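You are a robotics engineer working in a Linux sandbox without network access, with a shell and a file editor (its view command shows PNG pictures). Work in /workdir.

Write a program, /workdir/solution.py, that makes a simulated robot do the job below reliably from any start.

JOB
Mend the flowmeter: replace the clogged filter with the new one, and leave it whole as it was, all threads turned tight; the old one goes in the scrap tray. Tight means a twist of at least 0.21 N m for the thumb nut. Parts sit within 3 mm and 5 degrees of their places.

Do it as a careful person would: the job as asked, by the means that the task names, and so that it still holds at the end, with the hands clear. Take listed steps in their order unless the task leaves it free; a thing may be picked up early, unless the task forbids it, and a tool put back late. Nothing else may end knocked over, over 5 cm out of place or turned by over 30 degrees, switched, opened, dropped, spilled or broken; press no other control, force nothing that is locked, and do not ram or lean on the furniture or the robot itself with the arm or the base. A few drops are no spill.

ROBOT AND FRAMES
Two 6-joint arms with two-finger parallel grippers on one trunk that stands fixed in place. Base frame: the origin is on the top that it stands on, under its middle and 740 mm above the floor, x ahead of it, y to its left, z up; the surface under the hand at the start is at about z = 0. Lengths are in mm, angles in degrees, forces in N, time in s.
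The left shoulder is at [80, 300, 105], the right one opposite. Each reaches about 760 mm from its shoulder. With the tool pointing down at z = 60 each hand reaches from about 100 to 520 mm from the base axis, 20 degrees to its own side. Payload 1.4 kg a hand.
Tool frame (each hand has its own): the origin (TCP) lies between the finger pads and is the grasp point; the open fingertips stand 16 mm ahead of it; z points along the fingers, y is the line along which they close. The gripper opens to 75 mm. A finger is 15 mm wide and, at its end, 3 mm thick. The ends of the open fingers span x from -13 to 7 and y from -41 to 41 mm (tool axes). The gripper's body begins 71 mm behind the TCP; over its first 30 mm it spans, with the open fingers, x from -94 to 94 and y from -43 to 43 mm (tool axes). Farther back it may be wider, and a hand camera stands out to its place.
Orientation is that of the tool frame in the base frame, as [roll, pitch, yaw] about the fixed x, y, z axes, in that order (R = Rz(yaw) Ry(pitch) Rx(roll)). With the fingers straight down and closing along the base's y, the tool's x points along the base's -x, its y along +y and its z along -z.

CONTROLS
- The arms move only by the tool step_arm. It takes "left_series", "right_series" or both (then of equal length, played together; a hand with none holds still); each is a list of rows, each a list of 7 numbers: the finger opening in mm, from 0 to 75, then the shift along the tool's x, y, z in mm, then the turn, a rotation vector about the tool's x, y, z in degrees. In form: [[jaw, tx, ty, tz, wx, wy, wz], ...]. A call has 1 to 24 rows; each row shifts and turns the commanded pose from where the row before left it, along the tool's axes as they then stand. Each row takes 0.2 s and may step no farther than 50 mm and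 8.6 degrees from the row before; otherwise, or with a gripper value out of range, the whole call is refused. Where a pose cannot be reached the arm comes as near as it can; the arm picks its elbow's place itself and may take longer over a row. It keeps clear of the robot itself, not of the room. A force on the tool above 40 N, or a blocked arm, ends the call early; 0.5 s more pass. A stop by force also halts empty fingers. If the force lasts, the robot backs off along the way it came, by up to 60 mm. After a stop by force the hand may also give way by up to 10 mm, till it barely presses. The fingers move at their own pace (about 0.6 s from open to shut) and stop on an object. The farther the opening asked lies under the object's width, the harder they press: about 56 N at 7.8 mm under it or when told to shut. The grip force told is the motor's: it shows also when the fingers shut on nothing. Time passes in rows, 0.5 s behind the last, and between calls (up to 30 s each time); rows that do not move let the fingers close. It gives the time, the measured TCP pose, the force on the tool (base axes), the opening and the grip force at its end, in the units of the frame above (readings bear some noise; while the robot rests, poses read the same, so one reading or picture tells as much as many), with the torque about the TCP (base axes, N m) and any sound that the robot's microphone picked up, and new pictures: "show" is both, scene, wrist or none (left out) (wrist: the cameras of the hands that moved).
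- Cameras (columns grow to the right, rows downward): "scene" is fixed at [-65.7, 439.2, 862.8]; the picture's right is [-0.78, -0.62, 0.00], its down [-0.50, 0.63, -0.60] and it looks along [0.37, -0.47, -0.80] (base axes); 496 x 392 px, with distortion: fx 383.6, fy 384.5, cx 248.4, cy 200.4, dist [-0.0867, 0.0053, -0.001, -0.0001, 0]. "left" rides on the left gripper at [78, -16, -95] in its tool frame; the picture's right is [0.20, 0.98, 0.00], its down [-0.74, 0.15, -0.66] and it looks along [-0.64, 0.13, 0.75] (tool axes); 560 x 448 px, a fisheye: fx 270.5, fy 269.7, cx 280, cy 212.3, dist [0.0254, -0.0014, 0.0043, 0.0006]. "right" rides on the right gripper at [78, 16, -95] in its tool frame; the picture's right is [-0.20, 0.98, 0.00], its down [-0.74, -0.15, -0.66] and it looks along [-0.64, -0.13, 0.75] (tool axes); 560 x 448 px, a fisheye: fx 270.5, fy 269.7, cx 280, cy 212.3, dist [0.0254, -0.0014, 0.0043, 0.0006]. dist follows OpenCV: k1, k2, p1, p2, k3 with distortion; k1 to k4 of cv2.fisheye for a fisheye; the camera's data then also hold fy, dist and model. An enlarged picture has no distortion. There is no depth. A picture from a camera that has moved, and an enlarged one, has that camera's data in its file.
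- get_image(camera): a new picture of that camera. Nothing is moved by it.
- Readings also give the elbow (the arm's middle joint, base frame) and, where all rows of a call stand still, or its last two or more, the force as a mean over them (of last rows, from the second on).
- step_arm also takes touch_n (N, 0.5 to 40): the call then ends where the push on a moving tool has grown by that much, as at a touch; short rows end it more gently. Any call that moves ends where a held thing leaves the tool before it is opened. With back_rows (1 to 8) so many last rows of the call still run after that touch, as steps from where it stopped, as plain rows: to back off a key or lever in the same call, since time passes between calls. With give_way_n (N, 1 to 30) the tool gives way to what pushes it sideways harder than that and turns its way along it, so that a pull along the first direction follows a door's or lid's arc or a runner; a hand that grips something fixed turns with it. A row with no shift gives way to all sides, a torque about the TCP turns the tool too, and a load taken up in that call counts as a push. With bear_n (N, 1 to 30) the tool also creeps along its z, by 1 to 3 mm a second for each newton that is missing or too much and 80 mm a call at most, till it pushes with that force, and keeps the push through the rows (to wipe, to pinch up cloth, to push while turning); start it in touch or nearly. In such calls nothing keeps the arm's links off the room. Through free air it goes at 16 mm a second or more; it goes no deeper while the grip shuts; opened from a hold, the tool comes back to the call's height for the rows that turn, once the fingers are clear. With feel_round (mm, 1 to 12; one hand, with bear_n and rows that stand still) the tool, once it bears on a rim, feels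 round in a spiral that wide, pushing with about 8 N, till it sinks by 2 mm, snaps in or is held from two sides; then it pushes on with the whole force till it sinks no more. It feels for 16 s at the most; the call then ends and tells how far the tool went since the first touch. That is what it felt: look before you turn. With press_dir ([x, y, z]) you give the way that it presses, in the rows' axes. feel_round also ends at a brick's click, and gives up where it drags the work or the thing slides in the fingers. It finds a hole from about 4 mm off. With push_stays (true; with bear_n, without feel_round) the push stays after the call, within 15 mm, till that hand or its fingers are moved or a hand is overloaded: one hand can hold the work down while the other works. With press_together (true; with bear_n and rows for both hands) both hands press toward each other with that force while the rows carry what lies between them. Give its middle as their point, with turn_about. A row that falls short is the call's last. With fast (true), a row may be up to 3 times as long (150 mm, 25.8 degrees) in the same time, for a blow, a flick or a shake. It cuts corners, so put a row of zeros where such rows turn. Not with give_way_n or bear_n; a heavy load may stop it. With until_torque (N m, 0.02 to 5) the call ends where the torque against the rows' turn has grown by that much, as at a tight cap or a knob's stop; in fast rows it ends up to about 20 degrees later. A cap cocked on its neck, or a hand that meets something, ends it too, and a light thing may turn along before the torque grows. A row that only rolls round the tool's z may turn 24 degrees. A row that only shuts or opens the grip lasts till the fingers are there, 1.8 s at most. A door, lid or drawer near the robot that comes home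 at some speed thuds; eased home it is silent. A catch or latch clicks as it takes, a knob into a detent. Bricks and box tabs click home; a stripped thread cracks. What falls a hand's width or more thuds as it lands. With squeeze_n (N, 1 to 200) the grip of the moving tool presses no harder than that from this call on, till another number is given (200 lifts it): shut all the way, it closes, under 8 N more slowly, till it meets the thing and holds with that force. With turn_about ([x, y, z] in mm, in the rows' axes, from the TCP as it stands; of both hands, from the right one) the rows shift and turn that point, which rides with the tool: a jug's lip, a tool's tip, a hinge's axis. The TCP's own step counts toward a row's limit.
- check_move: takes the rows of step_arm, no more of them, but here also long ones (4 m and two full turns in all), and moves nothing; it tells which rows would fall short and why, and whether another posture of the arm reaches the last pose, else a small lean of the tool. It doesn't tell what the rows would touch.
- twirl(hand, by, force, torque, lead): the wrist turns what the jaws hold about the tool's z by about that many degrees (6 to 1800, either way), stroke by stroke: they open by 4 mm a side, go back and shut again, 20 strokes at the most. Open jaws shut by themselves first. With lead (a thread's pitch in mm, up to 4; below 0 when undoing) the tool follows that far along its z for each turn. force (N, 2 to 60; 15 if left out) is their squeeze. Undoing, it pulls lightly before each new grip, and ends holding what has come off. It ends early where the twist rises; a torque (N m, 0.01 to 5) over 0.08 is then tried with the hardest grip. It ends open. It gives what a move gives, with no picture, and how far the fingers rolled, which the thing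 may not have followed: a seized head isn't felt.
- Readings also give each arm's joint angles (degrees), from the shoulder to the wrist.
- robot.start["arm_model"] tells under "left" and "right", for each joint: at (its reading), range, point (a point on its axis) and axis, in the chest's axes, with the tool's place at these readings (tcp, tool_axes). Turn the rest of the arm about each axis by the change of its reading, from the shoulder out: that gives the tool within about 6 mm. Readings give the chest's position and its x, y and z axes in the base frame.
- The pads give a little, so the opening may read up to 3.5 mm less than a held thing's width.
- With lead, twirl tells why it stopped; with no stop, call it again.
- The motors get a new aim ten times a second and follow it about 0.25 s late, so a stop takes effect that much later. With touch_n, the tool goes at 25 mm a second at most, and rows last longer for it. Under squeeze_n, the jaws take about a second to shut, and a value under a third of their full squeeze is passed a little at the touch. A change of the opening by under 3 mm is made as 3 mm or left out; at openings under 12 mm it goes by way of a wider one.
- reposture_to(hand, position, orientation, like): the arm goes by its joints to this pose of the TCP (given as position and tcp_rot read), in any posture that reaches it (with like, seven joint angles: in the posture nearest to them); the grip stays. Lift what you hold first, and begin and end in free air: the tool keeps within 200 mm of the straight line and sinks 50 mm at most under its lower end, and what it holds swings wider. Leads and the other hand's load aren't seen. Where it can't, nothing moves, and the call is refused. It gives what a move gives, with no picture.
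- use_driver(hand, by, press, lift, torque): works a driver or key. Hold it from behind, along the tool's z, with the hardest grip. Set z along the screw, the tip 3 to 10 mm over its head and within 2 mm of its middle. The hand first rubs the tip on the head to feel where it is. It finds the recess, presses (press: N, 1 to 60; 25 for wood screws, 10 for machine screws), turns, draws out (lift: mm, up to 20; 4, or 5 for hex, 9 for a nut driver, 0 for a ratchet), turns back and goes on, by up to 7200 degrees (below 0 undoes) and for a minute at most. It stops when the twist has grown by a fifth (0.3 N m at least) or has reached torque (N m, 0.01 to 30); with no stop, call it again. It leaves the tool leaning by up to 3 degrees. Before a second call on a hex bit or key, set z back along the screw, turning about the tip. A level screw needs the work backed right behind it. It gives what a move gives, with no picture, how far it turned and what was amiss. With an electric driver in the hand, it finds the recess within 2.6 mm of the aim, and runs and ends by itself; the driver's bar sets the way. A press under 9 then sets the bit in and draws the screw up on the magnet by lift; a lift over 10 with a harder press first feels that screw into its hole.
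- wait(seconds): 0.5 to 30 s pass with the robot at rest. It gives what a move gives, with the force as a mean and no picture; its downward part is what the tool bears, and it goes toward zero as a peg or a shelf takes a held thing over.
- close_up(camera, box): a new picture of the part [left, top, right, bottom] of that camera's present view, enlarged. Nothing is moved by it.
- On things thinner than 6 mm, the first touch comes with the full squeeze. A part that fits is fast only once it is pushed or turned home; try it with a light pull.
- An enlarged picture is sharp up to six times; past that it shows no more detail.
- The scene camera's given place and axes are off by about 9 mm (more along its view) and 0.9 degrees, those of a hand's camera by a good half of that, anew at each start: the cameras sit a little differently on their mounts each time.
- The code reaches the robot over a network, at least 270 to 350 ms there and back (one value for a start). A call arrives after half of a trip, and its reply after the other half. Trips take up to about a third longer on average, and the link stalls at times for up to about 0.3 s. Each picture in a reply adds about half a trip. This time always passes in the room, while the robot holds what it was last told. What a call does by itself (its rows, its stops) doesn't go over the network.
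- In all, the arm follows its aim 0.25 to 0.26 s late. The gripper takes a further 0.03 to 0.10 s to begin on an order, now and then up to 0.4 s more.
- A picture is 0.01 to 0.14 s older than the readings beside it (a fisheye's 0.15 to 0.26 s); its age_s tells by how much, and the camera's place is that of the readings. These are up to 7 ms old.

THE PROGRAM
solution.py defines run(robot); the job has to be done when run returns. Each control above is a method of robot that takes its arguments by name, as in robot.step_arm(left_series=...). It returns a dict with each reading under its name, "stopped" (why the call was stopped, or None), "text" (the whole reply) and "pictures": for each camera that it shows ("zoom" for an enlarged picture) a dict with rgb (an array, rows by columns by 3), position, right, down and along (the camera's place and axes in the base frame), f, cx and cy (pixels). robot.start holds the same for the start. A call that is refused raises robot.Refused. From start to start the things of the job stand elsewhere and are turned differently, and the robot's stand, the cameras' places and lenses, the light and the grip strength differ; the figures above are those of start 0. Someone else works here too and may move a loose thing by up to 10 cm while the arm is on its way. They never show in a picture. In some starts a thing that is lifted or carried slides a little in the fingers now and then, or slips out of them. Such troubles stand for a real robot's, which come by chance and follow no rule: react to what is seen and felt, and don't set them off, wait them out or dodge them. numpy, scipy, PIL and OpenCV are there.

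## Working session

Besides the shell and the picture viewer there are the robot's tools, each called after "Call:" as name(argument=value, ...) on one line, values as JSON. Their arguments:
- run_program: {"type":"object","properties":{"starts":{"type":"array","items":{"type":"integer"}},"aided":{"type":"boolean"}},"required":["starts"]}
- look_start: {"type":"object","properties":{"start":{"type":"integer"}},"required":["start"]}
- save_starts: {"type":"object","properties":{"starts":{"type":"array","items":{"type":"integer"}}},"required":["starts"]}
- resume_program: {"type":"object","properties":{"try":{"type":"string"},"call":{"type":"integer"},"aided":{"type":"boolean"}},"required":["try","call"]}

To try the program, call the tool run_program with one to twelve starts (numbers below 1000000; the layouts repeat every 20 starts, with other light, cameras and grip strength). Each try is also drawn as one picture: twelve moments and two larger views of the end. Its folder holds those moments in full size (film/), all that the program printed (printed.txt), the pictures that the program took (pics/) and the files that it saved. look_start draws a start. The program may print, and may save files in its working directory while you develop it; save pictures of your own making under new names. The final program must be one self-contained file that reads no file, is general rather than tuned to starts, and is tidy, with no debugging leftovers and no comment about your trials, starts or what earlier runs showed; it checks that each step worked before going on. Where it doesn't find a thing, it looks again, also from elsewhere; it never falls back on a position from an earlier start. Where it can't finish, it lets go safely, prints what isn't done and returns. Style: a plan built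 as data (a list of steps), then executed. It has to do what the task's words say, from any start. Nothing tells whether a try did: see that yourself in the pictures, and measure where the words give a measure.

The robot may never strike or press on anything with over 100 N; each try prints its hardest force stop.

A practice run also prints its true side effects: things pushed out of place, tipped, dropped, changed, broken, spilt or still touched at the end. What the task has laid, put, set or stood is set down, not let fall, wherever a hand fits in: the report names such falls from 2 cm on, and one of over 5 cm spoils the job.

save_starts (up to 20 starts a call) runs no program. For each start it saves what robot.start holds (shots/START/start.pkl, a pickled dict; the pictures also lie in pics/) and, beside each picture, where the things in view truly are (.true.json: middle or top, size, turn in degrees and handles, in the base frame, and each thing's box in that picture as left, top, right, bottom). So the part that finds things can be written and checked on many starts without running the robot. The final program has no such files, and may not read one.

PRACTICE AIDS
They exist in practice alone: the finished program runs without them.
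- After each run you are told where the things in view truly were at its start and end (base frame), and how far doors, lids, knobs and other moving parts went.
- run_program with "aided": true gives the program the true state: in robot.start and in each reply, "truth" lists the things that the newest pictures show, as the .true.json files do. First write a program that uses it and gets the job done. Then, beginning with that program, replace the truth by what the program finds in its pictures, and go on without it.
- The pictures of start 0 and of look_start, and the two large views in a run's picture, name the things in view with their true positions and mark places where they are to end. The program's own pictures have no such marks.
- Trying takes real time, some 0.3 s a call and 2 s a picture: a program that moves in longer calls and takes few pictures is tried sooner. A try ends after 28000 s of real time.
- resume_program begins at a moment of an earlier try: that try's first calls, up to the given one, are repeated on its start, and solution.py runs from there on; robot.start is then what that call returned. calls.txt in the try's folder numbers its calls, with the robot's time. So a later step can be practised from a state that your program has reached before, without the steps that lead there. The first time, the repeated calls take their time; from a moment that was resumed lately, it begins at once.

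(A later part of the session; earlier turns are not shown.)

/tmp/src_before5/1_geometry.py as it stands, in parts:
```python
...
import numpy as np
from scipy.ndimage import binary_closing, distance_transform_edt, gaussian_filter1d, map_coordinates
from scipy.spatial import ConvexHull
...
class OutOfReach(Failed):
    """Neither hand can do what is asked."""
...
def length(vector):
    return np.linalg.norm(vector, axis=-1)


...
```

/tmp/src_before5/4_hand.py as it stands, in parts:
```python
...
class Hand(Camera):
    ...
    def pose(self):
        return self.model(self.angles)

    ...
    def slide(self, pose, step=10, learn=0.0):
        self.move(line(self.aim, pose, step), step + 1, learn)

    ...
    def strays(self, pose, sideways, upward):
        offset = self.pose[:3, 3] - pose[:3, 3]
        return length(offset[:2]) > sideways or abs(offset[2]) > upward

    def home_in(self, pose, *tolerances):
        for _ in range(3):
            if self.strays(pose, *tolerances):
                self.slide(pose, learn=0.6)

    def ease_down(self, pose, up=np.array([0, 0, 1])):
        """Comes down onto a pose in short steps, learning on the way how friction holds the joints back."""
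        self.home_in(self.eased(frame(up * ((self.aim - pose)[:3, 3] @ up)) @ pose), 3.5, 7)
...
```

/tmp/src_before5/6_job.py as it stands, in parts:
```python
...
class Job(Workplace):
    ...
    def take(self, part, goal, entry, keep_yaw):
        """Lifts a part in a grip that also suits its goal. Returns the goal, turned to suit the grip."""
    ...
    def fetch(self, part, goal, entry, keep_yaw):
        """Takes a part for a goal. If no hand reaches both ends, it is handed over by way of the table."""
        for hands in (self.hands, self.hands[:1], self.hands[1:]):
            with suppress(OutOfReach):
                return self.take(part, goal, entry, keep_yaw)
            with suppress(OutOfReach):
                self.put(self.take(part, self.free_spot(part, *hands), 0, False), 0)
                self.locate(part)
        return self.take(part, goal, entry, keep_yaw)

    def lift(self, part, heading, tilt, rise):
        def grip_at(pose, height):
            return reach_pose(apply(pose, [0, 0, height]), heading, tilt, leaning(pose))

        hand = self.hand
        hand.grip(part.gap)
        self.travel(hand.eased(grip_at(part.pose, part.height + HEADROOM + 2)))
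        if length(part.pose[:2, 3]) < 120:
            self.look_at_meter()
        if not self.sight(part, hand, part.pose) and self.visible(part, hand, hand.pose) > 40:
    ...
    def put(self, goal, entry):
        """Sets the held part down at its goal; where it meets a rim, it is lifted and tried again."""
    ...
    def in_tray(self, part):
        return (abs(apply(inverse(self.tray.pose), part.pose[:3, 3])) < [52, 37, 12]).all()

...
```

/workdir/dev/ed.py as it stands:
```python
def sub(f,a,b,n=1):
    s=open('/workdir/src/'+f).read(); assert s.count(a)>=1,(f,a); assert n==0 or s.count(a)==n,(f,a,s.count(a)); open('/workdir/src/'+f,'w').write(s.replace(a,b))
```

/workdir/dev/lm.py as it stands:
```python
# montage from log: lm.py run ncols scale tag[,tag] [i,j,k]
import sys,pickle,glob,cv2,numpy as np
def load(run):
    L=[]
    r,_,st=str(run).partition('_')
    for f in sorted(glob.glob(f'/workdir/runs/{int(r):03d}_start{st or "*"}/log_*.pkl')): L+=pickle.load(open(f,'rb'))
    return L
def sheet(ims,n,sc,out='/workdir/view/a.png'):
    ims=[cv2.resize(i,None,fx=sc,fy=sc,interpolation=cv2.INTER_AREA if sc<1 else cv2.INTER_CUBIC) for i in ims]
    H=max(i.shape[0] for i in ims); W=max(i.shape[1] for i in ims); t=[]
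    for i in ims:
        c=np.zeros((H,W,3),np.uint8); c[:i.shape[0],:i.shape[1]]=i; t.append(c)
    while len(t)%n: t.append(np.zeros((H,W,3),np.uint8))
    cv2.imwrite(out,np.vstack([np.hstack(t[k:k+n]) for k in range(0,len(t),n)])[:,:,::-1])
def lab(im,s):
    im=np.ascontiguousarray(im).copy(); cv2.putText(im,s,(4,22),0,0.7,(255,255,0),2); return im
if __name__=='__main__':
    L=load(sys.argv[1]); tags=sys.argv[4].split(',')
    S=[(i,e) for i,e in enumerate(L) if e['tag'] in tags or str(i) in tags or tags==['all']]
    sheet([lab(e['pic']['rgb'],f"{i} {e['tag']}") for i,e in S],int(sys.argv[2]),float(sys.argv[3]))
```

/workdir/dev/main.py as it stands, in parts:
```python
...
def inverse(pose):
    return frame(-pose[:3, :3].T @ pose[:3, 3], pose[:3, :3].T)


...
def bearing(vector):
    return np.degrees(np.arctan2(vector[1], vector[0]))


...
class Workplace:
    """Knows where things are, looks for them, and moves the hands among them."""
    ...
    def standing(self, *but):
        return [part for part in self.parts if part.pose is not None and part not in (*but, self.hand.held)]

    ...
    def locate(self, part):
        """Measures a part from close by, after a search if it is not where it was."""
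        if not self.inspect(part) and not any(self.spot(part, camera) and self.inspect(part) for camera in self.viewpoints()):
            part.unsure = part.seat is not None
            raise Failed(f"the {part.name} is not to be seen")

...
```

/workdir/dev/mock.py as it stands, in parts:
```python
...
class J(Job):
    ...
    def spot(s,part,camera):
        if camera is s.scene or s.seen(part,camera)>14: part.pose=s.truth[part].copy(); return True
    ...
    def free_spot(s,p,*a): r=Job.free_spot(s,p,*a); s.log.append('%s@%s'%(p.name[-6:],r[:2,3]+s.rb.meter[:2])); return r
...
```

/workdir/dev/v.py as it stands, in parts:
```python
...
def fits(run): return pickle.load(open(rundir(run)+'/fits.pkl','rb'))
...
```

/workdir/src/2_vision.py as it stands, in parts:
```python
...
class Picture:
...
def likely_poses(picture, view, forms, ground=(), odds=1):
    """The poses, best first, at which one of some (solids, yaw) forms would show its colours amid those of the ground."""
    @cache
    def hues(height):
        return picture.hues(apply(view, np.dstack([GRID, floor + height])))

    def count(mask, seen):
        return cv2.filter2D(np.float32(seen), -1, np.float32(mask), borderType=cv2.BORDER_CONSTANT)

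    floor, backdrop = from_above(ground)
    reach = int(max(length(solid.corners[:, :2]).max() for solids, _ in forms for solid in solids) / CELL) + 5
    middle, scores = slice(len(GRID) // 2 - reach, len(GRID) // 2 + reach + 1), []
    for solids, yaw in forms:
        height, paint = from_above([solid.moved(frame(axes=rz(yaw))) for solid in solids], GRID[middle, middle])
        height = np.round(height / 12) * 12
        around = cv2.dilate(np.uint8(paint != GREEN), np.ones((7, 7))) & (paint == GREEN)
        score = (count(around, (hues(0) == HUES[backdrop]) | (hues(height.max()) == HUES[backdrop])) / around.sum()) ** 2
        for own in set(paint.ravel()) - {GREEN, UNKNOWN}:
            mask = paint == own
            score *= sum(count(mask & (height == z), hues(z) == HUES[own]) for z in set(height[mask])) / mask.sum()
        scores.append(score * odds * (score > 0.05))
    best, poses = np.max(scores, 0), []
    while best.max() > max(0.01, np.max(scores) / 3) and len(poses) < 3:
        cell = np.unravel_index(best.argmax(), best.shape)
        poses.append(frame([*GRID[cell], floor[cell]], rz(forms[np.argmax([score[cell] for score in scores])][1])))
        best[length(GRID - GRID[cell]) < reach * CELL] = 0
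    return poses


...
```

View /workdir/view/m.png

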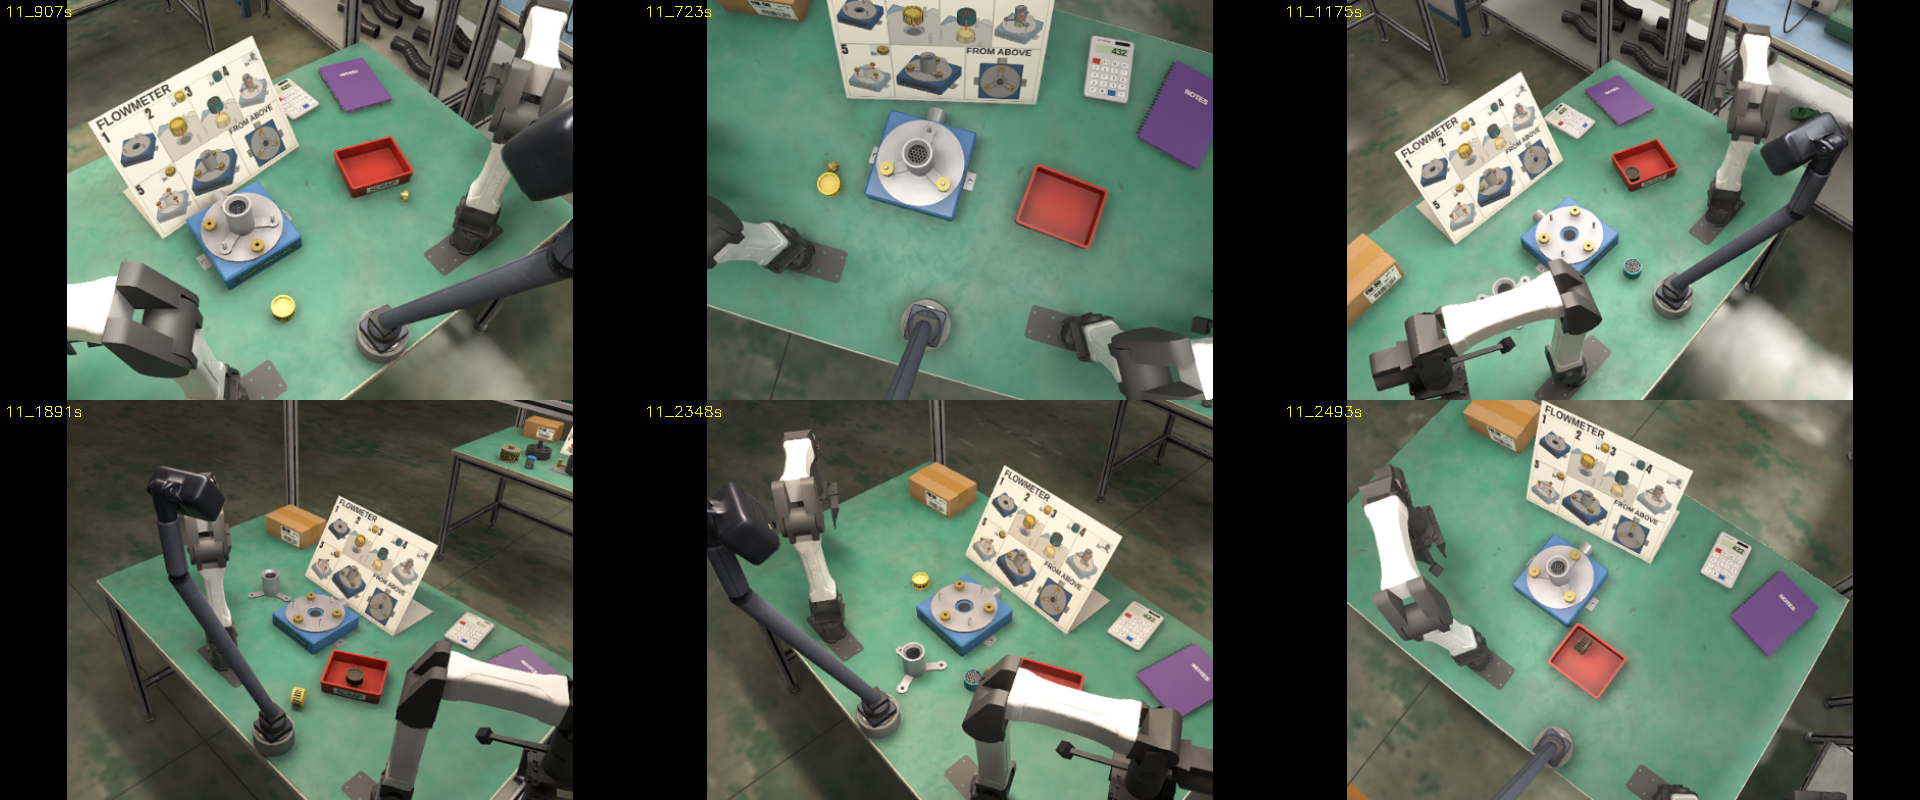

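```bash
cd /workdir && F='allows\|use$\|look_at_meter True\|pattern\|travel\|slide\|synchronise\|grip ('; grep -v "$F" runs/043_start79/trace.txt | cut -c1-150 | awk '/MARK \(1,/{f=1} /MARK \(5,/{f=0} f' | head -50; echo ....;  grep -v "$F" runs/043_start79/trace.txt | cut -c1-150 | awk '/MARK \(10,/{f=1} /INJECTED DROP clogged/{f=0} f' | grep -v "spot scrap" | awk 'NR<22 || NR>72'; ls runs/043_start79/pics | head -5
```

```text
  13.9  == MARK (1, 'find the flowmeter') call 8 rt 8
  15.4  spot_meter scene False 
  23.3  spot_meter right False 
  23.3  spot_meter scene False 
  29.2  spot_meter right False 
  29.2  spot_meter scene False 
  36.5  spot_meter right False 
  36.5  spot_meter scene False 
  42.7  spot_meter right False 
  42.7  spot_meter scene False 
  50.0  spot_meter right False 
  50.0  spot_meter scene False 
  63.5  spot_meter left True #3 share 0.68 n 148
  63.5  move_robot [372.8 240.4   0. ] -1.9 [360. 250.   0.]
  63.5  == MARK (2, 'calibrate the nearer arm') call 43 rt 59
  72.4   calibrate_mount True #6 share 0.98 n 164
 100.0  move_robot [356.2 247.1   0. ] -1.9 [360. 250.   0.]
 100.0  == MARK (3, 'find the new filter') call 61 rt 87
 105.1  spot new filter
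 105.1   sight new filter scene False #12 share 0.38 n 48 P0
 105.1   sight new filter scene False #13 share 0.19 n 22 P0
 105.1   sight new filter scene False #14 share 0.18 n 21 P0
 113.3  spot new filter
 114.7   sight new filter left False #15 share 0.25 n 29 P0
 114.7   sight new filter left False #16 share 0.12 n 10 P0
 114.7  spot new filter
 114.7   sight new filter scene True #17 share 1.00 n 124 P0 [-86.5 244.2  -3.6] 0.0 err[-12.5  -8.8  -4. ] yaw 47.0 tilt 0
 114.7  == MARK (4, 'find the scrap tray') call 75 rt 104
 123.7  spot scrap tray
 123.7   sight scrap tray scene False #30 share 0.08 n 21 P0
 123.7   sight scrap tray scene False #43 share 0.11 n 29 P0
 123.7   sight scrap tray scene False #56 share 0.26 n 69 P0
 142.9  spot scrap tray
 144.4   sight scrap tray left True #69 share 0.22 n 63 P0 [ -32.9 -224.5   -2.5] 74.0 err[14.1 -5.5 -2.5] yaw -16.0 tilt 0
....
 903.7  == MARK (10, 'put the clogged filter in the scrap tray') call 481 rt 923
 903.7  locate scrap tray
 903.7   best left [20]
 911.6   sight scrap tray left False #217 share 0.26 n 67 P0
 911.6    sight scrap tray left False #230 share 0.21 n 42 P0
 911.6    sight scrap tray left False #243 share 0.20 n 27 P0
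 911.6    sight scrap tray left False #256 share 0.36 n 33 P0
 911.6   best left [-40]
 929.4   sight scrap tray left False #257 share 0.36 n 60 P0
 929.4    sight scrap tray left False #270 share 0.31 n 66 P0
 929.4    sight scrap tray left False #283 share 0.08 n 11 P0
 929.4   best left [-100]
 944.0   sight scrap tray left False #284 share 0.35 n 60 P0
 944.0    sight scrap tray left True #297 share 0.57 n 77 P0 [ -46.9 -218.4   -0. ] 74.0 err[ 0.1  0.6 -0. ] yaw -16.0 tilt 0
 959.1    sight scrap tray scene False #310 share 0.17 n 46 P0
 959.1    sight scrap tray scene False #323 share 0.24 n 64 P0
 959.1    sight scrap tray scene False #336 share 0.27 n 70 P0
 979.9    sight scrap tray left False #349 share 0.54 n 134 P0
 979.9    sight scrap tray left False #362 share 0.09 n 21 P0
 979.9    sight scrap tray left False #375 share 0.29 n 70 P0
 979.9    sight scrap tray scene False #388 share 0.39 n 53 P0
1298.2    sight scrap tray right True #920 share 0.68 n 77 P0 [ -9.9 -77.9   2. ] -104.8 err[ 37.1 141.1   2. ] yaw -16.0 tilt 0
1298.2   best right [0]
1311.8   sight scrap tray right False #922 share 0.05 n 3 P0
1311.8    sight scrap tray right False #935 share 0.26 n 33 P0
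1326.3   best left [-60]
1333.8   sight scrap tray left False #937 share 0.17 n 12 P0
1333.8    sight scrap tray left False #950 share 0.33 n 53 P0
1333.8    sight scrap tray left False #963 share 0.52 n 88 P0
1333.8    sight scrap tray left False #976 share 0.04 n 8 P0
1357.3    sight scrap tray scene False #989 share 0.19 n 51 P0
1357.3    sight scrap tray scene False #1002 share 0.25 n 67 P0
1357.3    sight scrap tray scene False #1015 share 0.29 n 72 P0
1378.3    sight scrap tray left True #1028 share 0.41 n 92 P0 [ -53.1 -215.8    3.3] -105.5 err[-6.1  3.2  3.3] yaw -16.0 tilt 0
1378.3   best left [20]
1389.6   sight scrap tray left True #1029 share 0.84 n 213 P0 [ -48.4 -218.9   -0.2] -105.9 err[-1.4  0.1 -0.2] yaw -16.0 tilt 0
1389.6  locate clogged filter
1389.6   best left [40]
1395.7   sight clogged filter left True #1031 share 0.93 n 207 P0 [-0.   1.3 49.9] -0.0 err[ 1.   0.3 -0.5] yaw 1.0 tilt 0
1395.7  lies_at thumb nut 1
1395.7   sight thumb nut 1 left True #1033 share 0.83 n 158 P0 [33.3 59.3 56.1] 24.5 err[0.3 0.3 0. ] yaw 218.0 tilt 0
1395.7  lies_at thumb nut 2
1395.7   sight thumb nut 2 left True #1035 share 0.77 n 85 P0 [-65.4  -0.7  55.6] 12.5 err[-0.4  0.3 -0.5] yaw -4.0 tilt 0
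1395.7  lies_at thumb nut 3
1395.7   sight thumb nut 3 left True #1037 share 0.89 n 128 P0 [ 35.4 -58.2  55.9] 44.5 err[ 0.4 -0.2 -0.2] yaw -33.0 tilt 0
1395.7  take clogged filter
1395.7   best left [  0.   -9.8 -47.5]
1408.2   sight clogged filter left True #1039 share 0.94 n 203 P0 [-0.7  1.  50.2] -0.0 err[ 0.3 -0.  -0.2] yaw 1.0 tilt 0
1417.2   ease_down [-0.7  1.  60.7] off [ 1.  -1.3  0.4]
1422.9  locate scrap tray
1422.9   best left [20]
1429.7   sight scrap tray left True #1040 share 0.87 n 204 P0 [ -48.7 -219.1    0. ] -105.9 err[-1.7 -0.1  0. ] yaw -16.0 tilt 0
1429.7  put
1429.7   check_hold True #1041 share 0.92 n 242 [ -50.4 -217.5  110.1] lean 9.0 yaw -17.6 hold [ 1.6 -0.3 26.1] err[-2.2  0.5 -0.4] yaw -17.0 tilt 10
000_left.json
000_left.png
000_right.json
000_right.png
000_scene.json
```

```bash
cd /workdir && cat dev/dbg.py | head -60; ls -la runs/043_start79/fits.pkl
```

```text
from vis import *
def draw(pic,bodies,sc=1,d=None,col=(255,0,255),im=None):
    if im is None: im=cv2.resize(pic.img.astype(np.uint8),None,fx=sc,fy=sc,interpolation=cv2.INTER_CUBIC)
    P=lambda u:tuple(int(round(x*16)) for x in (u+.5)*sc-.5)
    for solids,T in bodies:
        eye=inv(T)[:3,3]
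        for b in solids:
            X,_=b.outline(eye,5*max(np.linalg.norm(eye),60)/pic.f[0]/sc)
            if not len(X): continue
            Y=apply(T,X); uv=pic.project(Y); k=pic.inside(uv)&(Y[:,2]>0)
            if not k.any(): continue
            dep,_=cast(bodies,pic.rays(uv[k]))
            for u in uv[k][dep>np.linalg.norm(Y[k],axis=1)-2.5]: cv2.circle(im,P(u),8,col,-1,cv2.LINE_AA,4)
    if d:
        for u,n,e,ok,g in zip(d['uv'],d['n'],d['e'],d['ok'],d['good']):
            cv2.circle(im,P(u+n*e*ok),16,(0,255,0) if g else (255,0,0) if ok else (0,0,255),-1,cv2.LINE_AA,4)
    return im
def dots(pic,T,X,im,sc=1,col=(255,0,0)):
    for u in pic.project(apply(T,np.array(X,float))): cv2.circle(im,tuple(int(round(x*16)) for x in (u+.5)*sc-.5),12,col,-1,cv2.LINE_AA,4)
    return im
def ring(r,z,at=(0,0),n=60):
    a=np.linspace(0,2*np.pi,n,endpoint=False); return np.c_[at[0]+r*np.cos(a),at[1]+r*np.sin(a),np.full(n,z)]
-rw-r--r-- 1 agent agent 114277503 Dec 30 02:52 runs/043_start79/fits.pkl
```

```bash
cd /workdir && grep -l "fits.pkl" dev/*.py; cat dev/v.py | head -50
```

```text
dev/t24.py
dev/v.py
dev/w.py
# viewing helpers: python3 dev/v.py shots RUN ncols scale tags | fits RUN ncols scale i,j,k
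import sys,pickle,glob; sys.path.insert(0,'/workdir/dev')
from main import *
from lm import sheet,lab
np.set_printoptions(precision=2,suppress=True,linewidth=200)
Block.shaded=False; Block.__getattr__=lambda s,n: s.faces[:,2]<0.9 if n=='walls' else object.__getattribute__(s,n)
def rundir(run):
    r,_,st=str(run).partition('_'); return sorted(glob.glob(f'/workdir/runs/{int(r):03d}_start{st or "*"}'))[0]
def pic(d):
    p=Picture.__new__(Picture); p.__dict__.update(d); p.rgb=(cv2.imdecode(p.rgb,1) if p.rgb.ndim<3 else p.rgb).astype(np.float32); return p
def shots(run): return [{**e,'pic':pic(e['pic'])} for e in pickle.load(open(rundir(run)+'/shots.pkl','rb'))]
def fits(run): return pickle.load(open(rundir(run)+'/fits.pkl','rb'))
def P16(u): return tuple(int(round(x*16)) for x in u)
def overlay(p,solids,pose,others,im=None):
    im=np.ascontiguousarray(p.rgb.astype(np.uint8)) if im is None else im
    o=Outline(p,solids,pose,others)
    if len(o.points)>1:
        e,seen=o.errors(2.5); good=seen&(abs(e)<np.sqrt(max(p.focal[0]/270,1)))
        for u,s,g in zip(o.pixels,seen,good): cv2.circle(im,P16(u),20,(0,255,0) if g else (255,0,0) if s else (255,0,255),-1,cv2.LINE_AA,4)
    return im
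def ring(p,view,r,z,at=(0,0),im=None,col=(255,0,0),n=48):
    im=np.ascontiguousarray(p.rgb.astype(np.uint8)) if im is None else im
    for u in p.project(apply(view,[[*(np.array(at)+polar(r,a)),z] for a in np.linspace(0,360,n,endpoint=False)])): cv2.circle(im,P16(u),12,col,-1,cv2.LINE_AA,4)
    return im
if __name__=='__main__':
    what,run,n,sc,tags=sys.argv[1:6]; tags=tags.split(',')
    if what=='shots': sheet([lab(e['pic'].rgb.astype(np.uint8),f"{i} {e['tag']}") for i,e in enumerate(shots(run)) if e['tag'] in tags or str(i) in tags or tags==['all']],int(n),float(sc))
    else: sheet([lab(overlay(pic(e['pic']),e['solids'],e['fit'].pose,e['others']),"%d %s %.2f"%(i,e['who'],e['fit'].share)) for i,e in enumerate(fits(run)) if str(i) in tags or e['who'] in tags],int(n),float(sc))
```

```bash
cd /workdir && grep -n "def sheet" -A8 dev/lm.py; python3 dev/v.py fits 43_79 3 1 217,257,284,297,349,1029; ls -t view | head -2
```

```text
8:def sheet(ims,n,sc,out='/workdir/view/a.png'):
9-    ims=[cv2.resize(i,None,fx=sc,fy=sc,interpolation=cv2.INTER_AREA if sc<1 else cv2.INTER_CUBIC) for i in ims]
10-    H=max(i.shape[0] for i in ims); W=max(i.shape[1] for i in ims); t=[]
11-    for i in ims:
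12-        c=np.zeros((H,W,3),np.uint8); c[:i.shape[0],:i.shape[1]]=i; t.append(c)
13-    while len(t)%n: t.append(np.zeros((H,W,3),np.uint8))
14-    cv2.imwrite(out,np.vstack([np.hstack(t[k:k+n]) for k in range(0,len(t),n)])[:,:,::-1])
15-def lab(im,s):
16-    im=np.ascontiguousarray(im).copy(); cv2.putText(im,s,(4,22),0,0.7,(255,255,0),2); return im
a.png
m.png
```

View /workdir/view/a.png

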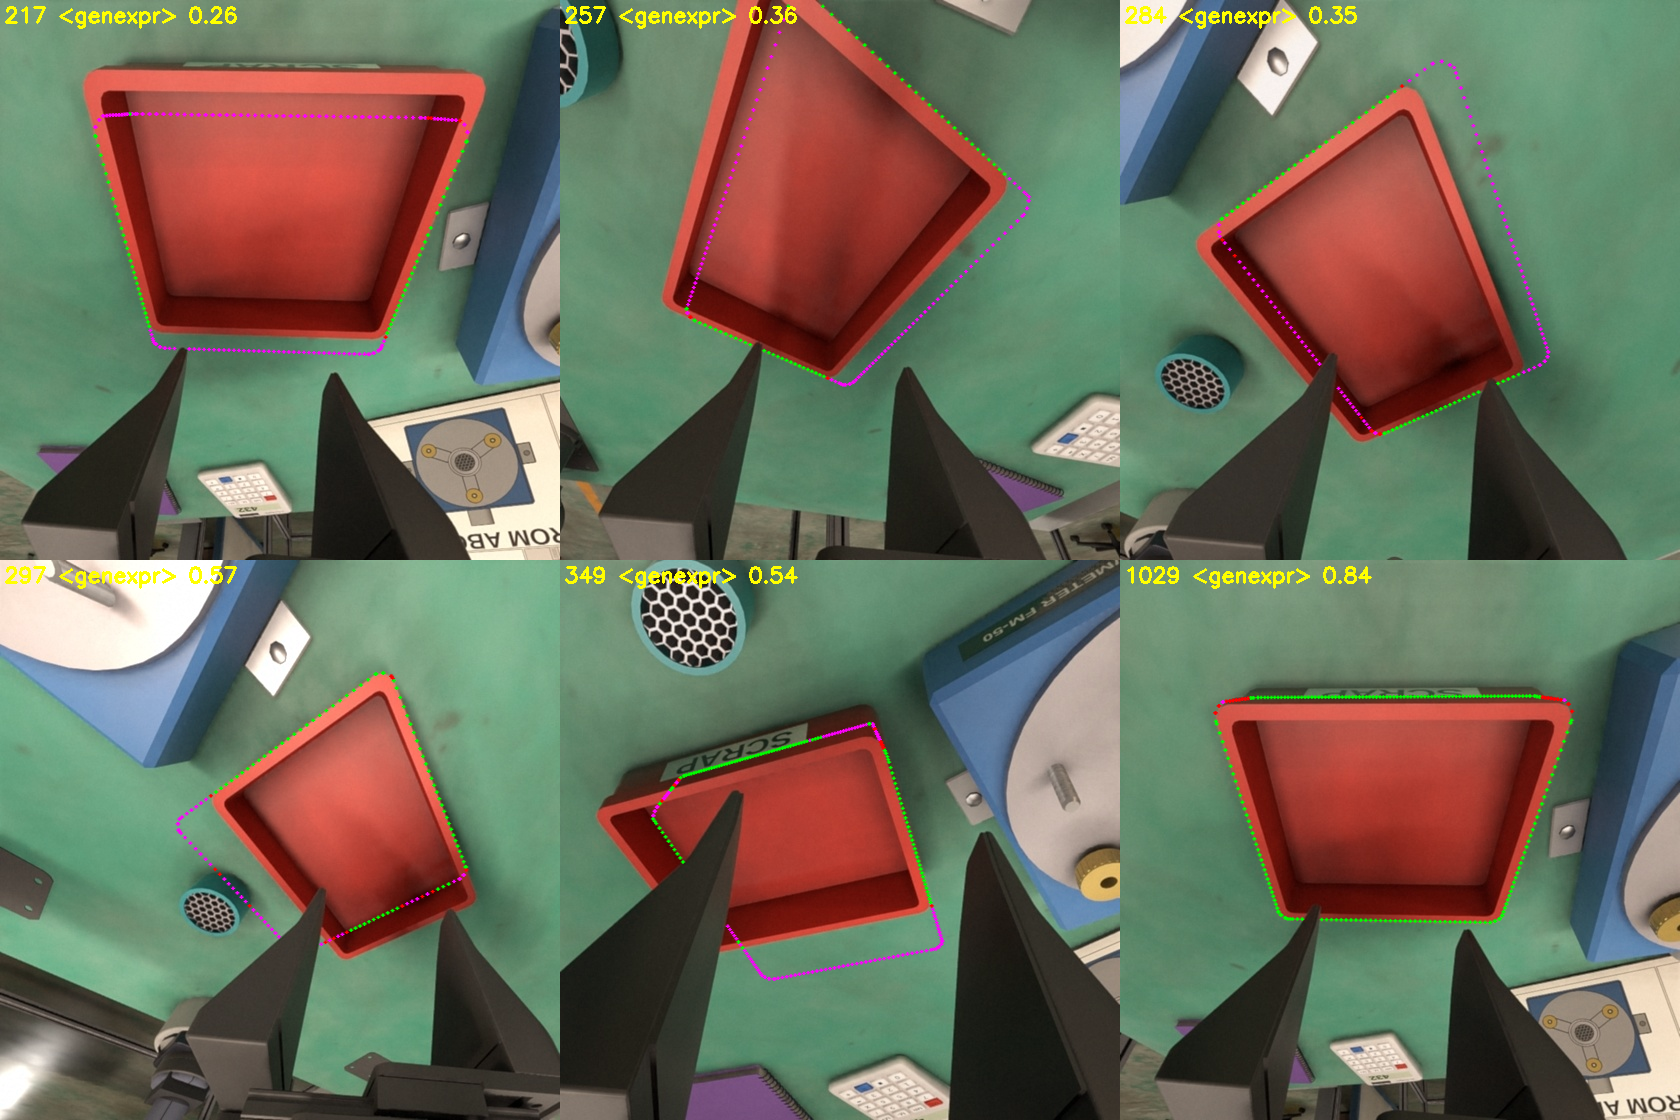

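```bash
cd /workdir && cat > dev/t55.py <<'E'
from v import *
import json
from PIL import Image
F=fits('43_79')
for i in (217,218,230,231,243,244,256,258,270,271,283,285,297,298,311,324,337):
    e=F[i]; V=e['others'][-1][1]; g=inverse(V)@e['guess']; f=inverse(V)@e['fit'].pose
    print(i,e['t'],g[:3,3],'%.0f'%bearing(g[:,0]),'->',f[:3,3],'%.2f'%e['fit'].share,e['fit'].count,'search %.0f'%e['search'])
for i in range(57,70):
    e=F[i]; V=e['others'][-1][1]; g=inverse(V)@e['guess']; f=inverse(V)@e['fit'].pose
    print(i,e['t'],g[:3,3],'%.0f'%bearing(g[:,0]),'->',f[:3,3],'%.2f'%e['fit'].share,e['fit'].count,'search %.0f'%e['search'])
pickle.dump([F[i] for i in (69,217,257,284,310,349)],open('/workdir/dev/f79.pkl','wb'))
E
cd dev && python3 t55.py; grep -n "get_image" ../runs/043_start79/calls.txt | awk '{print}' | sed -n 1,200p | awk '$0~/ 9[0-9][0-9]\./' | head; ls ../runs/043_start79/pics | wc -l; ls ../runs/043_start79/pics | sed -n 400,410p; sed -n 481,490p ../runs/043_start79/calls.txt | cut -c1-140
```

```text
217 911.6 [ -32.85 -224.49   -0.  ] 74 -> [ -33.35 -222.09   -0.32] 0.26 67 search 11
218 911.6 [  -0. -235.   -0.] -16 -> [  -0.89 -238.11    5.14] 0.20 39 search 31
230 911.6 [  -0. -235.   -0.] 164 -> [  -9.39 -235.73    5.13] 0.21 42 search 31
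231 911.6 [ -35. -355.   -0.] -16 -> [ -33.69 -361.09    0.48] 0.20 27 search 19
243 911.6 [ -35. -355.   -0.] 164 -> [ -33.57 -361.18    0.52] 0.20 27 search 19
244 911.6 [  35. -115.   -0.] -16 -> [  44.63 -104.55    0.52] 0.42 38 search 19
256 911.6 [  35. -115.   -0.] 164 -> [  38.28 -103.3     2.57] 0.36 33 search 19
258 929.4 [ -50. -270.   -0.] -16 -> [ -46.39 -255.38  -19.55] 0.33 71 search 31
270 929.4 [ -50. -270.   -0.] 164 -> [ -46.25 -255.18  -19.29] 0.31 66 search 31
271 929.4 [  55. -200.   -0.] -16 -> [  53.72 -222.49    1.07] 0.05 6 search 20
283 929.4 [  55. -200.   -0.] 164 -> [  36.72 -218.85    1.85] 0.08 11 search 20
285 944.0 [ -55. -195.   -0.] -16 -> [ -57.85 -200.18    3.61] 0.59 78 search 30
297 944.0 [ -55. -195.   -0.] 164 -> [ -57.68 -200.34    3.25] 0.57 77 search 30
298 959.1 [ -35. -315.    0.] -16 -> [ -46.62 -330.73    0.21] 0.29 76 search 32
311 959.1 [  75. -245.    0.] -16 -> [  73.03 -256.64    0.22] 0.28 74 search 32
324 959.1 [-160. -315.   -0.] -16 -> [-162.97 -315.57   -0.24] 0.26 64 search 32
337 979.9 [ -20. -190.    0.] -16 -> [ -21.18 -211.04    1.06] 0.53 134 search 40
57 144.4 [ -35. -225.   -0.] -90 -> [ -36.4  -223.59    3.53] 0.22 66 search 39
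58 144.4 [ -35. -225.   -0.] -75 -> [ -29.99 -242.42   -2.68] 0.24 50 search 39
59 144.4 [ -35. -225.   -0.] -60 -> [ -34.63 -239.54   -0.97] 0.23 51 search 39
60 144.4 [ -35. -225.   -0.] -45 -> [ -42.88 -230.92   -2.25] 0.15 33 search 39
61 144.4 [ -35. -225.   -0.] -30 -> [ -33.9  -224.52   -0.61] 0.17 41 search 39
62 144.4 [ -35. -225.   -0.] -15 -> [ -33.62 -234.32    0.86] 0.41 102 search 39
63 144.4 [ -35. -225.   -0.] -0 -> [ -32.99 -225.91   -4.86] 0.22 64 search 39
64 144.4 [ -35. -225.   -0.] 15 -> [ -52.47 -232.05   -9.78] 0.19 50 search 39
65 144.4 [ -35. -225.   -0.] 30 -> [ -37.46 -238.56    3.05] 0.15 38 search 39
66 144.4 [ -35. -225.   -0.] 45 -> [ -30.72 -242.05   -1.01] 0.19 45 search 39
67 144.4 [ -35. -225.   -0.] 60 -> [ -33.74 -230.86   -1.02] 0.31 77 search 39
68 144.4 [ -35. -225.   -0.] 75 -> [ -32.85 -224.49   -2.47] 0.75 191 search 39
69 144.4 [ -35. -225.   -0.] 90 -> [ -38.99 -230.8     3.25] 0.22 63 search 39
487:487 912.7 s get_image
494:494 930.4 s get_image
500:500 945.0 s get_image
505:505 959.5 s get_image
512:512 980.2 s get_image
516:516 996.2 s get_image
740
570_zoom.png
574_left.json
574_left.png
575_zoom.json
575_zoom.png
579_zoom.json
579_zoom.png
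580_left.json
580_left.png
581_zoom.json
581_zoom.png
481 904.1 s close_up
482 905.9 s check_move
483 907.3 s step_arm
484 910.2 s step_arm
485 911.6 s wait
486 912.0 s close_up
487 912.7 s get_image
488 914.0 s close_up
489 918.4 s close_up
490 921.3 s close_up
```

```bash
cd /workdir && cat dev/t53.py; cat dev/ed.py; cat dev/mock.py | head -70
```

```text
# rank of the true place among the search's candidates
import sys; sys.path.insert(0,'/workdir/dev')
from mock import *
from PIL import Image
def load(f): return Picture({**json.load(open(f+'.json')),'rgb':np.array(Image.open(f+'.png').convert('RGB'))})
def cands(j,part,cam,pic):
    out=[]; cam.picture=lambda *a:pic; j.sight=lambda p,c,g,*a:out.append(g[:3,3]) or False; t=time.time(); Workplace.spot(j,part,cam); return np.array(out).reshape(-1,3),time.time()-t
res=[]
for n in range(20):
    rb=Robot(n); j=rb.job=J(rb); j.rb=rb; j.find_meter(); pic=j.scene.lens; r=[]
    for p in (j.new_filter,j.tray):
        c,t=cands(j,p,j.scene,pic); d=length(c[:,:2]-j.truth[p][:2,3]); r.append('%s/%d'%(np.argmin(d) if len(d) and d.min()<35 else '-',len(d)))
    solids=[s for p in j.parts if p.fixed for s in p.placed()]
    c=likely_poses(pic,j.scene.view,[(solids,y) for y in range(0,90,15)]); d=np.array([length(x[:2,3]) for x in c]); r.append('%s/%d'%(np.argmin(d) if len(d) and d.min()<45 else '-',len(d)))
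    res.append('%d:'%n+','.join(r))
print(' '.join(res),'t%.1f'%t)
j=pickle.load(open('runs/041_start59/state_524.pkl','rb'))[0]; p=j.old_filter; j.tray.pose=frame([-46.6,-218.4,0],rz(74.1)); p.odds=None
for q in j.parts: q.odds=None
p.pose=frame([-45,-219,4]); p.unsure=True; h=j.hand
pic=load('runs/041_start59/pics/628_left'); st=pickle.load(open('runs/041_start59/state_0.pkl','rb'))[0].hands[0]
T=pic.pose@st.mount; h.reply=dict(h.reply,left_position=T[:3,3],left_tcp_rot=Rotation.from_matrix(T[:3,:3]).as_euler('xyz',True),left_finger_gap=75)
print(cands(j,p,h,pic)); p.odds=None
for k in range(2): print(cands(j,p,j.scene,load('runs/041_start59/pics/646_scene')))
def sub(f,a,b,n=1):
    s=open('/workdir/src/'+f).read(); assert s.count(a)>=1,(f,a); assert n==0 or s.count(a)==n,(f,a,s.count(a)); open('/workdir/src/'+f,'w').write(s.replace(a,b))
# kinematic mock: python3 dev/mock.py layouts seed  (seed>0: loose things get moved)
import os; os.environ['OMP_NUM_THREADS']=os.environ['OPENBLAS_NUM_THREADS']='1'
import traceback,sys,pickle,json,glob,time; sys.path.insert(0,'/workdir/dev')
import main as M
from main import *
cv2.setNumThreads(1); np.set_printoptions(precision=0,suppress=True,linewidth=200)
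class Ref(Exception): pass
class Robot:
    Refused=Ref
    def __init__(s,n):
        s.start=pickle.load(open(f'/workdir/shots/{n}/start.pkl','rb')); s.r=dict(s.start); s.t=0; s.worst={}; s.job=None; s.step=''
        s.T={k:frame(s.r[k+'_position'],Rotation.from_euler('xyz',s.r[k+'_tcp_rot'],True).as_matrix()) for k in FOOT}
        s.things={}
        for f in glob.glob(f'/workdir/shots/{n}/pics/*.true.json'):
            d=json.load(open(f)); s.things.update({t['name']:t for t in (d if isinstance(d,list) else d['things'])})
        s.meter=((np.array(s.things['inlet nozzle']['centre'])-[17,0,93])/10).round()*10
        s.tall={}
        for k in ('leaflet','carton','calculator','notebook'):
            if k in s.things:
                t=s.things[k]; a,b,c=np.array(t['size'])/2
                P=box((-a,a),(-b,b),[0])+(box((-a,a),(30,40),[2*c]) if k=='leaflet' else box((-a,a),(-b,b),[2*c]))
                s.tall[k]=Block(P,UNKNOWN).moved(frame([*(t['centre']-s.meter)[:2],0],rz(t['yaw'])))
    def note(s,k,v):
        if v<s.worst.get(k,(1e9,))[0]: s.worst[k]=(round(v),s.step,'/'.join(f.name for f in traceback.extract_stack() if f.name in 'inspect take put take_stance spin tighten hover use'.split()))
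    def step_arm(s,**kw):
        k='left' if 'left_series' in kw else 'right'; s.r=dict(s.r,text='',stopped=None); j=s.job; h=j.hands[k!='left']
        for row in kw[k+'_series']:
            f=3 if kw.get('fast') else 1
            if length(np.array(row[1:4]))>50*f or length(np.array(row[4:]))>8.6*f: raise Ref(f'row too long {row}')
            s.T[k]=s.T[k]@frame(row[1:4],turn(np.radians(row[4:]))); s.t+=.2
            q=backward(frame(-FOOT[k])@s.T[k]); s.note('limit',min(*(q-JOINT_LOW),*(JOINT_HIGH-q)))
            cam=rz(-q[0])@apply(forward(q),HAND_CAMERA); tip=apply(forward(q),FINGERTIPS)
            s.note('self',min(length(cam-[0,0,min(cam[2],-30)])-112,length(tip[:2])-160+.5*(tip[2]+105)))
            if j.truth:
                P=frame(-s.meter)@s.T[k]; pts=apply(P,hand_points(row[0]))
                if h.held: pts=np.vstack([pts,apply(P@h.hold,h.held.points)])
                A=rz(q[0]); p=FOOT[k]-s.meter+A[:,0]*20; J=[p]
                for a,l in zip(q[1:4],([0,0,UPPER_ARM],FOREARM,[0,0,WRIST])): A=A@ry(a); p=p+A@l; J.append(p)
                J.append(apply(P,[-44,0,-90])); arm=np.vstack([np.linspace(a,b,8) for a,b in zip(J,J[1:])])
                for n,b in s.tall.items(): s.note(n[:4],b.distance(pts).min()); s.note(n[:4]+'A',b.distance(arm).min()-40)
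                s.note('pole',length(arm[:,:2]+s.meter[:2]).min()-65)
        gap=row[0]
        if h.held: gap=h.held.width-1.5
        elif gap<19: gap=min(j.parts[2:-1],key=lambda p:length(j.truth[p][:3,3]+[0,0,p.grip_height]-apply(h.pose,FINGERTIPS))).width-1.5
        s.t+=1; s.r.update({k+'_finger_gap':gap,k+'_position':s.T[k][:3,3],k+'_tcp_rot':Rotation.from_matrix(s.T[k][:3,:3]).as_euler('xyz',True),k+'_torque':[0,0,.6*(row[0]==0)]}); return s.r
    def wait(s,**kw): return s.r
    def check_move(s,**kw): return dict(text='')
    def reposture_to(s,**kw): return s.r
class FakePic:
    def __init__(s,j): s.j=j
    def hues(s,p):
        j=s.j; S=[x.moved(j.truth[q]) for q in j.truth for x in q.solids]+list(j.rb.tall.values())
        W=TABLE+j.rb.meter
        return np.where((np.min([x.distance(TABLE) for x in S],0)>0)&(W[...,0]>-30)&(abs(W[...,1])<680),GREEN,METAL)
class J(Job):
    truth=None
    def look_at_meter(s): return True
    def check_hold(s): return True
    def find_meter(s):
        rb=s.rb; m=frame(rb.meter); s.scene.mount=s.scene.mount@m; s.posts.pose=inverse(m)
        for h in s.hands: h.anchor=inverse(m)@h.anchor
        s.truth={p:p.pose.copy() for p in s.parts if p.pose is not None}
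        for p in (s.new_filter,s.tray): t=rb.things[p.name]; s.truth[p]=frame([*(t['centre']-rb.meter)[:2],0],rz(t['yaw']))
        return True
    def seen(s,part,camera):
        v=camera.view; return len(Outline(camera.lens,part.solids,v@s.truth[part],s.bodies(camera,part)).points)
    def sight(s,part,camera,guess,doubt=3,yaws=0,share=0):
        if length(guess[:3,3]-s.truth[part][:3,3])<9 and s.seen(part,camera)>14: part.pose=s.truth[part].copy(); return True
        return False
    def spot(s,part,camera):
```

```bash
cd /workdir && grep -v 'allows\|use$\|pattern\|synchronise\|False #' runs/043_start72/trace.txt | cut -c1-170 | awk '$1>215 && $1<450' | head -60
```

```text
 219.4   travel left [ 51.8  29.4 162.2] off [-2.1  0.8 -2.8] lag [ 0.2  0.2 -0.9  0.2 -0.5  0.2]
 219.4   !! INJECTED DROP thumb nut 1 [ 49.8  34.1 154.4] lean 32
 220.6   !! ["left joints allow a turn about the tool's z of: [80.0, -160.0]", 'heard: thud']
 221.9   EXC grip Lost('the thumb nut 1 slipped from the fingers')
 221.9   EXC put Lost('the thumb nut 1 slipped from the fingers')
 221.9  recover
 225.8   grip (75,) 75.0 0.0
 225.8   locate thumb nut 1
 225.8    best left [0]
 230.2    travel left [ 51.3  34.1 101.8] off [-0.4 -2.4  1.9] lag [ 0.1  0.4 -0.3  0.2  0.1 -0.1]
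 231.7    look_at_meter True #34 share 0.93 n 210 [ 0.6  1.  -0.5 -0.   0.1 -0.2]
 231.7    spot thumb nut 1
 231.7     sight thumb nut 1 left True #106 share 0.33 n 30 P180 [-5.8 62.9 67.7] -53.6 err[-0.  -2.4  8.4] yaw 207.0 tilt 34
 231.7    best left [-40]
 252.8    travel left [ -5.8  62.9 113.5] off [-1.2  0.7 -0.5] lag [ 0.1 -0.2  0.1 -0.   0.2  0.2]
 254.2    look_at_meter True #107 share 0.88 n 299 [ 0.  -0.1  0.6 -0.1  0.3  0. ]
 254.2    sight thumb nut 1 left True #143 share 0.37 n 53 P0 [-11.6  66.8  61.4] -56.9 err[-1.1  0.3  1.1] yaw 207.0 tilt 34
 254.2  locate thumb nut 1
 254.2   best left [-40]
 267.1   travel left [-11.6  66.8 107.2] off [ 0.6 -1.2  1.5] lag [ 0.2 -0.  -0.4  0.1  0.3  0.2]
 268.5   look_at_meter True #144 share 0.89 n 291 [ 0.5  0.5 -0.1  0.   0.2 -0.1]
 268.5   spot thumb nut 1
 268.5   best left [-100]
 297.2   travel left [-11.6  66.8 107.2] off [ 0.5 -0.3  3. ] lag [ 0.2  0.   0.   0.1 -0.   0.3]
 298.7   look_at_meter True #289 share 0.92 n 311 [-0.4  0.1  0.1 -0.  -0.1 -0. ]
 298.7   sight thumb nut 1 left True #325 share 0.54 n 89 P0 [-11.4  69.1  63.6] -61.3 err[-0.8  2.9  3.3] yaw 207.0 tilt 34
 298.7  lies_at thumb nut 1
 298.7   look_at_meter True #326 share 0.90 n 305 [ 0.  -0.   0.1  0.  -0.   0. ]
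 298.7   locate thumb nut 1
 298.7    best left [-80]
 311.1    travel left [-11.4  69.1 109.4] off [-1.4  0.1 -0.7] lag [ 0.2 -0.1  0.  -0.1  0.1  0.1]
 312.5    look_at_meter True #327 share 0.93 n 330 [-0.5 -0.1  0.1 -0.1 -0.1 -0. ]
 312.5    spot thumb nut 1
 312.5    best left [-20]
 341.4    travel left [-11.4  69.1 109.4] off [-1.1 -0.6  0.2] lag [-0.   0.   0.1 -0.2 -0.1 -0.1]
 342.8    look_at_meter True #472 share 0.88 n 301 [-0.  -0.5 -0.1  0.1  0.2 -0. ]
 342.8    spot thumb nut 1
 342.8    best left [40]
 372.1    travel left [-11.4  69.1 109.4] off [ 0.8 -1.   1.7] lag [ 0.1 -0.1  0.4 -0.3 -0.1 -0.1]
 373.5    look_at_meter True #617 share 0.84 n 214 [-0.   0.  -0.5  0.1  0.1 -0. ]
 373.5    sight thumb nut 1 left True #653 share 0.44 n 71 P180 [-2.8 65.3 60.5] -63.0 err[0.5 1.8 0.5] yaw 207.0 tilt 34
 373.5  stand_up thumb nut 1
 388.2   travel left [-167.9  250.   171.1] off [-0.7 -1.3 -0.3] lag [ 0.1  0.2  0.  -0.1  0.1  0.1]
 394.5   travel left [-117.9 -111.5  171.1] off [ 2.8 -1.8 -1.5] lag [ 0.1 -0.2  0.2  0.1  0.1  0.2]
 396.0   tipping_site [-40. 280.   0.] 124.0
 396.0   take thumb nut 1
 396.0    best left [-10.    8.2  43.6]
 399.9    grip (40,) 40.0 0.0
 404.1    travel left [-18.1  67.2  89.5] off [-0.1 -1.4  2. ] lag [ 0.2 -0.2  0.4 -0.2  0.1  0.1]
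 405.5    look_at_meter True #654 share 0.87 n 315 [ 0.2  0.2 -0.1 -0.  -0.  -0.1]
 405.5    sight thumb nut 1 left True #690 share 0.23 n 30 P0 [-14.4  66.1  63.6] -62.9 err[-3.9 -0.3  3.2] yaw 207.0 tilt 34
 417.4    slide [-7.2 61.1 77.2] off [-13.3  15.7  18. ] F [-10.3, 6.2, 5.6]
 418.7    slide [-7.2 61.1 77.2] off [-10.5  15.3  16.1] F [-14.8, 9.7, 11.7]
 419.9    slide [-7.2 61.1 77.2] off [-0.7 15.8 12.8] F [-9.3, 11.9, 13.6]
 421.2    !! step_arm stopped in row 3 (left hand): the force on the tool passed its limit at 58 N (the readings are from after the stop); the commanded pose is now the m
 421.2    EXC move Failed('the left arm was stopped: stopped in row 3 (left hand): the force on the tool passed its limit at 58 N (the readings are from after the stop); 
 421.2    EXC slide Failed('the left arm was stopped: stopped in row 3 (left hand): the force on the tool passed its limit at 58 N (the readings are from after the stop);
 421.2    EXC ease_down Failed('the left arm was stopped: stopped in row 3 (left hand): the force on the tool passed its limit at 58 N (the readings are from after the st
 421.2    EXC take Failed('the left arm was stopped: stopped in row 3 (left hand): the force on the tool passed its limit at 58 N (the readings are from after the stop); 
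 421.2   EXC stand_up Failed('the left arm was stopped: stopped in row 3 (left hand): the force on the tool passed its limit at 58 N (the readings are from after the stop
```

```bash
cd /workdir && python3 dev/t53.py
```

```text
0:0/1,0/1,0/1 1:-/3,0/1,0/1 2:0/1,-/1,0/1 3:0/3,0/2,0/1 4:0/1,-/1,0/1 5:0/3,0/2,0/1 6:0/2,0/1,-/0 7:0/3,0/1,0/1 8:0/1,0/2,0/1 9:0/2,-/2,0/1 10:1/3,-/1,0/1 11:0/1,-/2,0/1 12:0/3,-/1,0/1 13:0/1,-/1,0/1 14:0/3,0/1,0/1 15:0/3,0/1,0/1 16:0/2,-/1,0/1 17:0/1,0/1,0/1 18:0/1,-/1,0/1 19:1/3,0/1,0/1 t0.6
(array([[ -45., -240.,    4.],
       [  75.,  -80.,   50.],
       [ 315., -220.,    0.]]), 0.455230712890625)
(array([[ -65., -240.,    4.]]), 0.4107089042663574)
(array([[ -40., -215.,    4.],
       [ 415., -165.,    0.],
       [ 415., -115.,    0.]]), 0.3954334259033203)
```

```bash
cd /workdir && cp -r src src_043 && cd dev && python3 - <<'E'
from ed import sub
sub('2_vision.py','''        scores.append(score * odds * (score > 0.05))
    best, poses = np.max(scores, 0), []
    while best.max() > max(0.01, np.max(scores) / 3) and len(poses) < 3:
''','''        scores.append(score * (score > 0.05))
    best, poses = np.max(scores, 0), []
    best = odds * best * (best == maximum_filter(best, 5))
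    least = max(0.01, best.max() / 3)
    while best.max() > least and len(poses) < 3:
''')
sub('1_geometry.py','gaussian_filter1d, map_coordinates','gaussian_filter1d, map_coordinates, maximum_filter')
sub('4_hand.py','''            if self.strays(pose, *tolerances):
                self.slide(pose, learn=0.6)
''','''            if self.strays(pose, *tolerances):
                self.slide(pose, learn=0.6)
            if self.strays(pose, 18, 18):
                return
''')
sub('6_job.py','''                self.locate(part)
        return self.take(part, goal, entry, keep_yaw)
''','''                self.locate(part)
        self.make_room(part)
        raise OutOfReach(f"neither hand can take the {part.name} to its goal")

    def make_room(self, part):
        """Moves away the parts that stand on the table close by a part."""
        for other in self.standing(part, self.tray):
            close = length(other.pose[:3, 3] - part.pose[:3, 3]) < other.radius + part.radius + 45
            if close and other.seat and length(other.pose[:2, 3]) > 110 and not self.in_tray(other):
                self.locate(other)
                self.put(self.take(other, self.free_spot(other), 0, False), 0)
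''')
sub('6_job.py','< [52, 37, 12]','< [70, 55, 12]')
E
cd .. && python3 dev/build.py && python3 dev/t53.py
cat > dev/t56.py <<'E'
import sys; sys.path.insert(0,'/workdir/dev')
from mock import *
from PIL import Image
def load(f): return Picture({**json.load(open(f+'.json')),'rgb':np.array(Image.open(f+'.png').convert('RGB'))})
def cands(j,part,cam,pic):
    out=[]; cam.picture=lambda *a:pic; j.sight=lambda p,c,g,*a:out.append(g[:3,3]) or False; Workplace.spot(j,part,cam); return np.array(out).reshape(-1,3)
j=pickle.load(open('runs/043_start79/state_481.pkl','rb'))[0]; h=j.hand; st=pickle.load(open('runs/043_start79/state_0.pkl','rb'))[0].hands[0]
for f in sorted(glob.glob('runs/043_start79/pics/*.png')):
    n=int(f.split('/')[-1].split('_')[0])
    if 'zoom' in f or not 480<n<530: continue
    pic=load(f[:-4])
    if 'left' in f:
        T=pic.pose@st.mount; h.reply=dict(h.reply,left_position=T[:3,3],left_tcp_rot=Rotation.from_matrix(T[:3,:3]).as_euler('xyz',True),left_finger_gap=75)
    elif 'scene' not in f: continue
    print(f[-14:],cands(j,j.tray,h if 'left' in f else j.scene,pic).tolist())
E
python3 dev/t56.py
```

```text
0:0/1,0/1,0/1 1:-/2,0/1,0/1 2:0/1,-/1,0/1 3:0/1,0/1,0/1 4:0/1,-/1,0/1 5:0/2,0/1,0/1 6:0/1,0/1,-/0 7:0/3,0/1,0/1 8:0/1,0/2,0/1 9:0/2,-/2,0/1 10:0/2,-/1,0/1 11:0/1,-/1,0/1 12:0/2,-/1,0/1 13:0/1,-/1,0/1 14:0/1,0/1,0/1 15:0/2,0/1,0/1 16:0/1,-/1,0/1 17:0/1,0/1,0/1 18:0/1,-/1,0/1 19:0/3,0/1,0/1 t0.6
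(array([[ -45., -240.,    4.],
       [  75.,  -80.,   50.],
       [ 315., -220.,    0.]]), 0.4468050003051758)
(array([[ -65., -240.,    4.]]), 0.3738737106323242)
(array([[ -65., -240.,    4.],
       [ 415., -165.,    0.],
       [ 415., -115.,    0.]]), 0.37294578552246094)
/487_scene.png [[-20.0, -305.0, 0.0]]
s/491_left.png [[-40.0, -220.0, 0.0]]
s/495_left.png [[-60.0, -290.0, 0.0]]
s/497_left.png [[-40.0, -170.0, 0.0], [-55.0, -310.0, 0.0]]
s/499_left.png [[-55.0, -275.0, 0.0]]
s/501_left.png [[-40.0, -170.0, 0.0], [-55.0, -310.0, 0.0]]
s/507_left.png [[15.0, -220.0, 0.0]]
```

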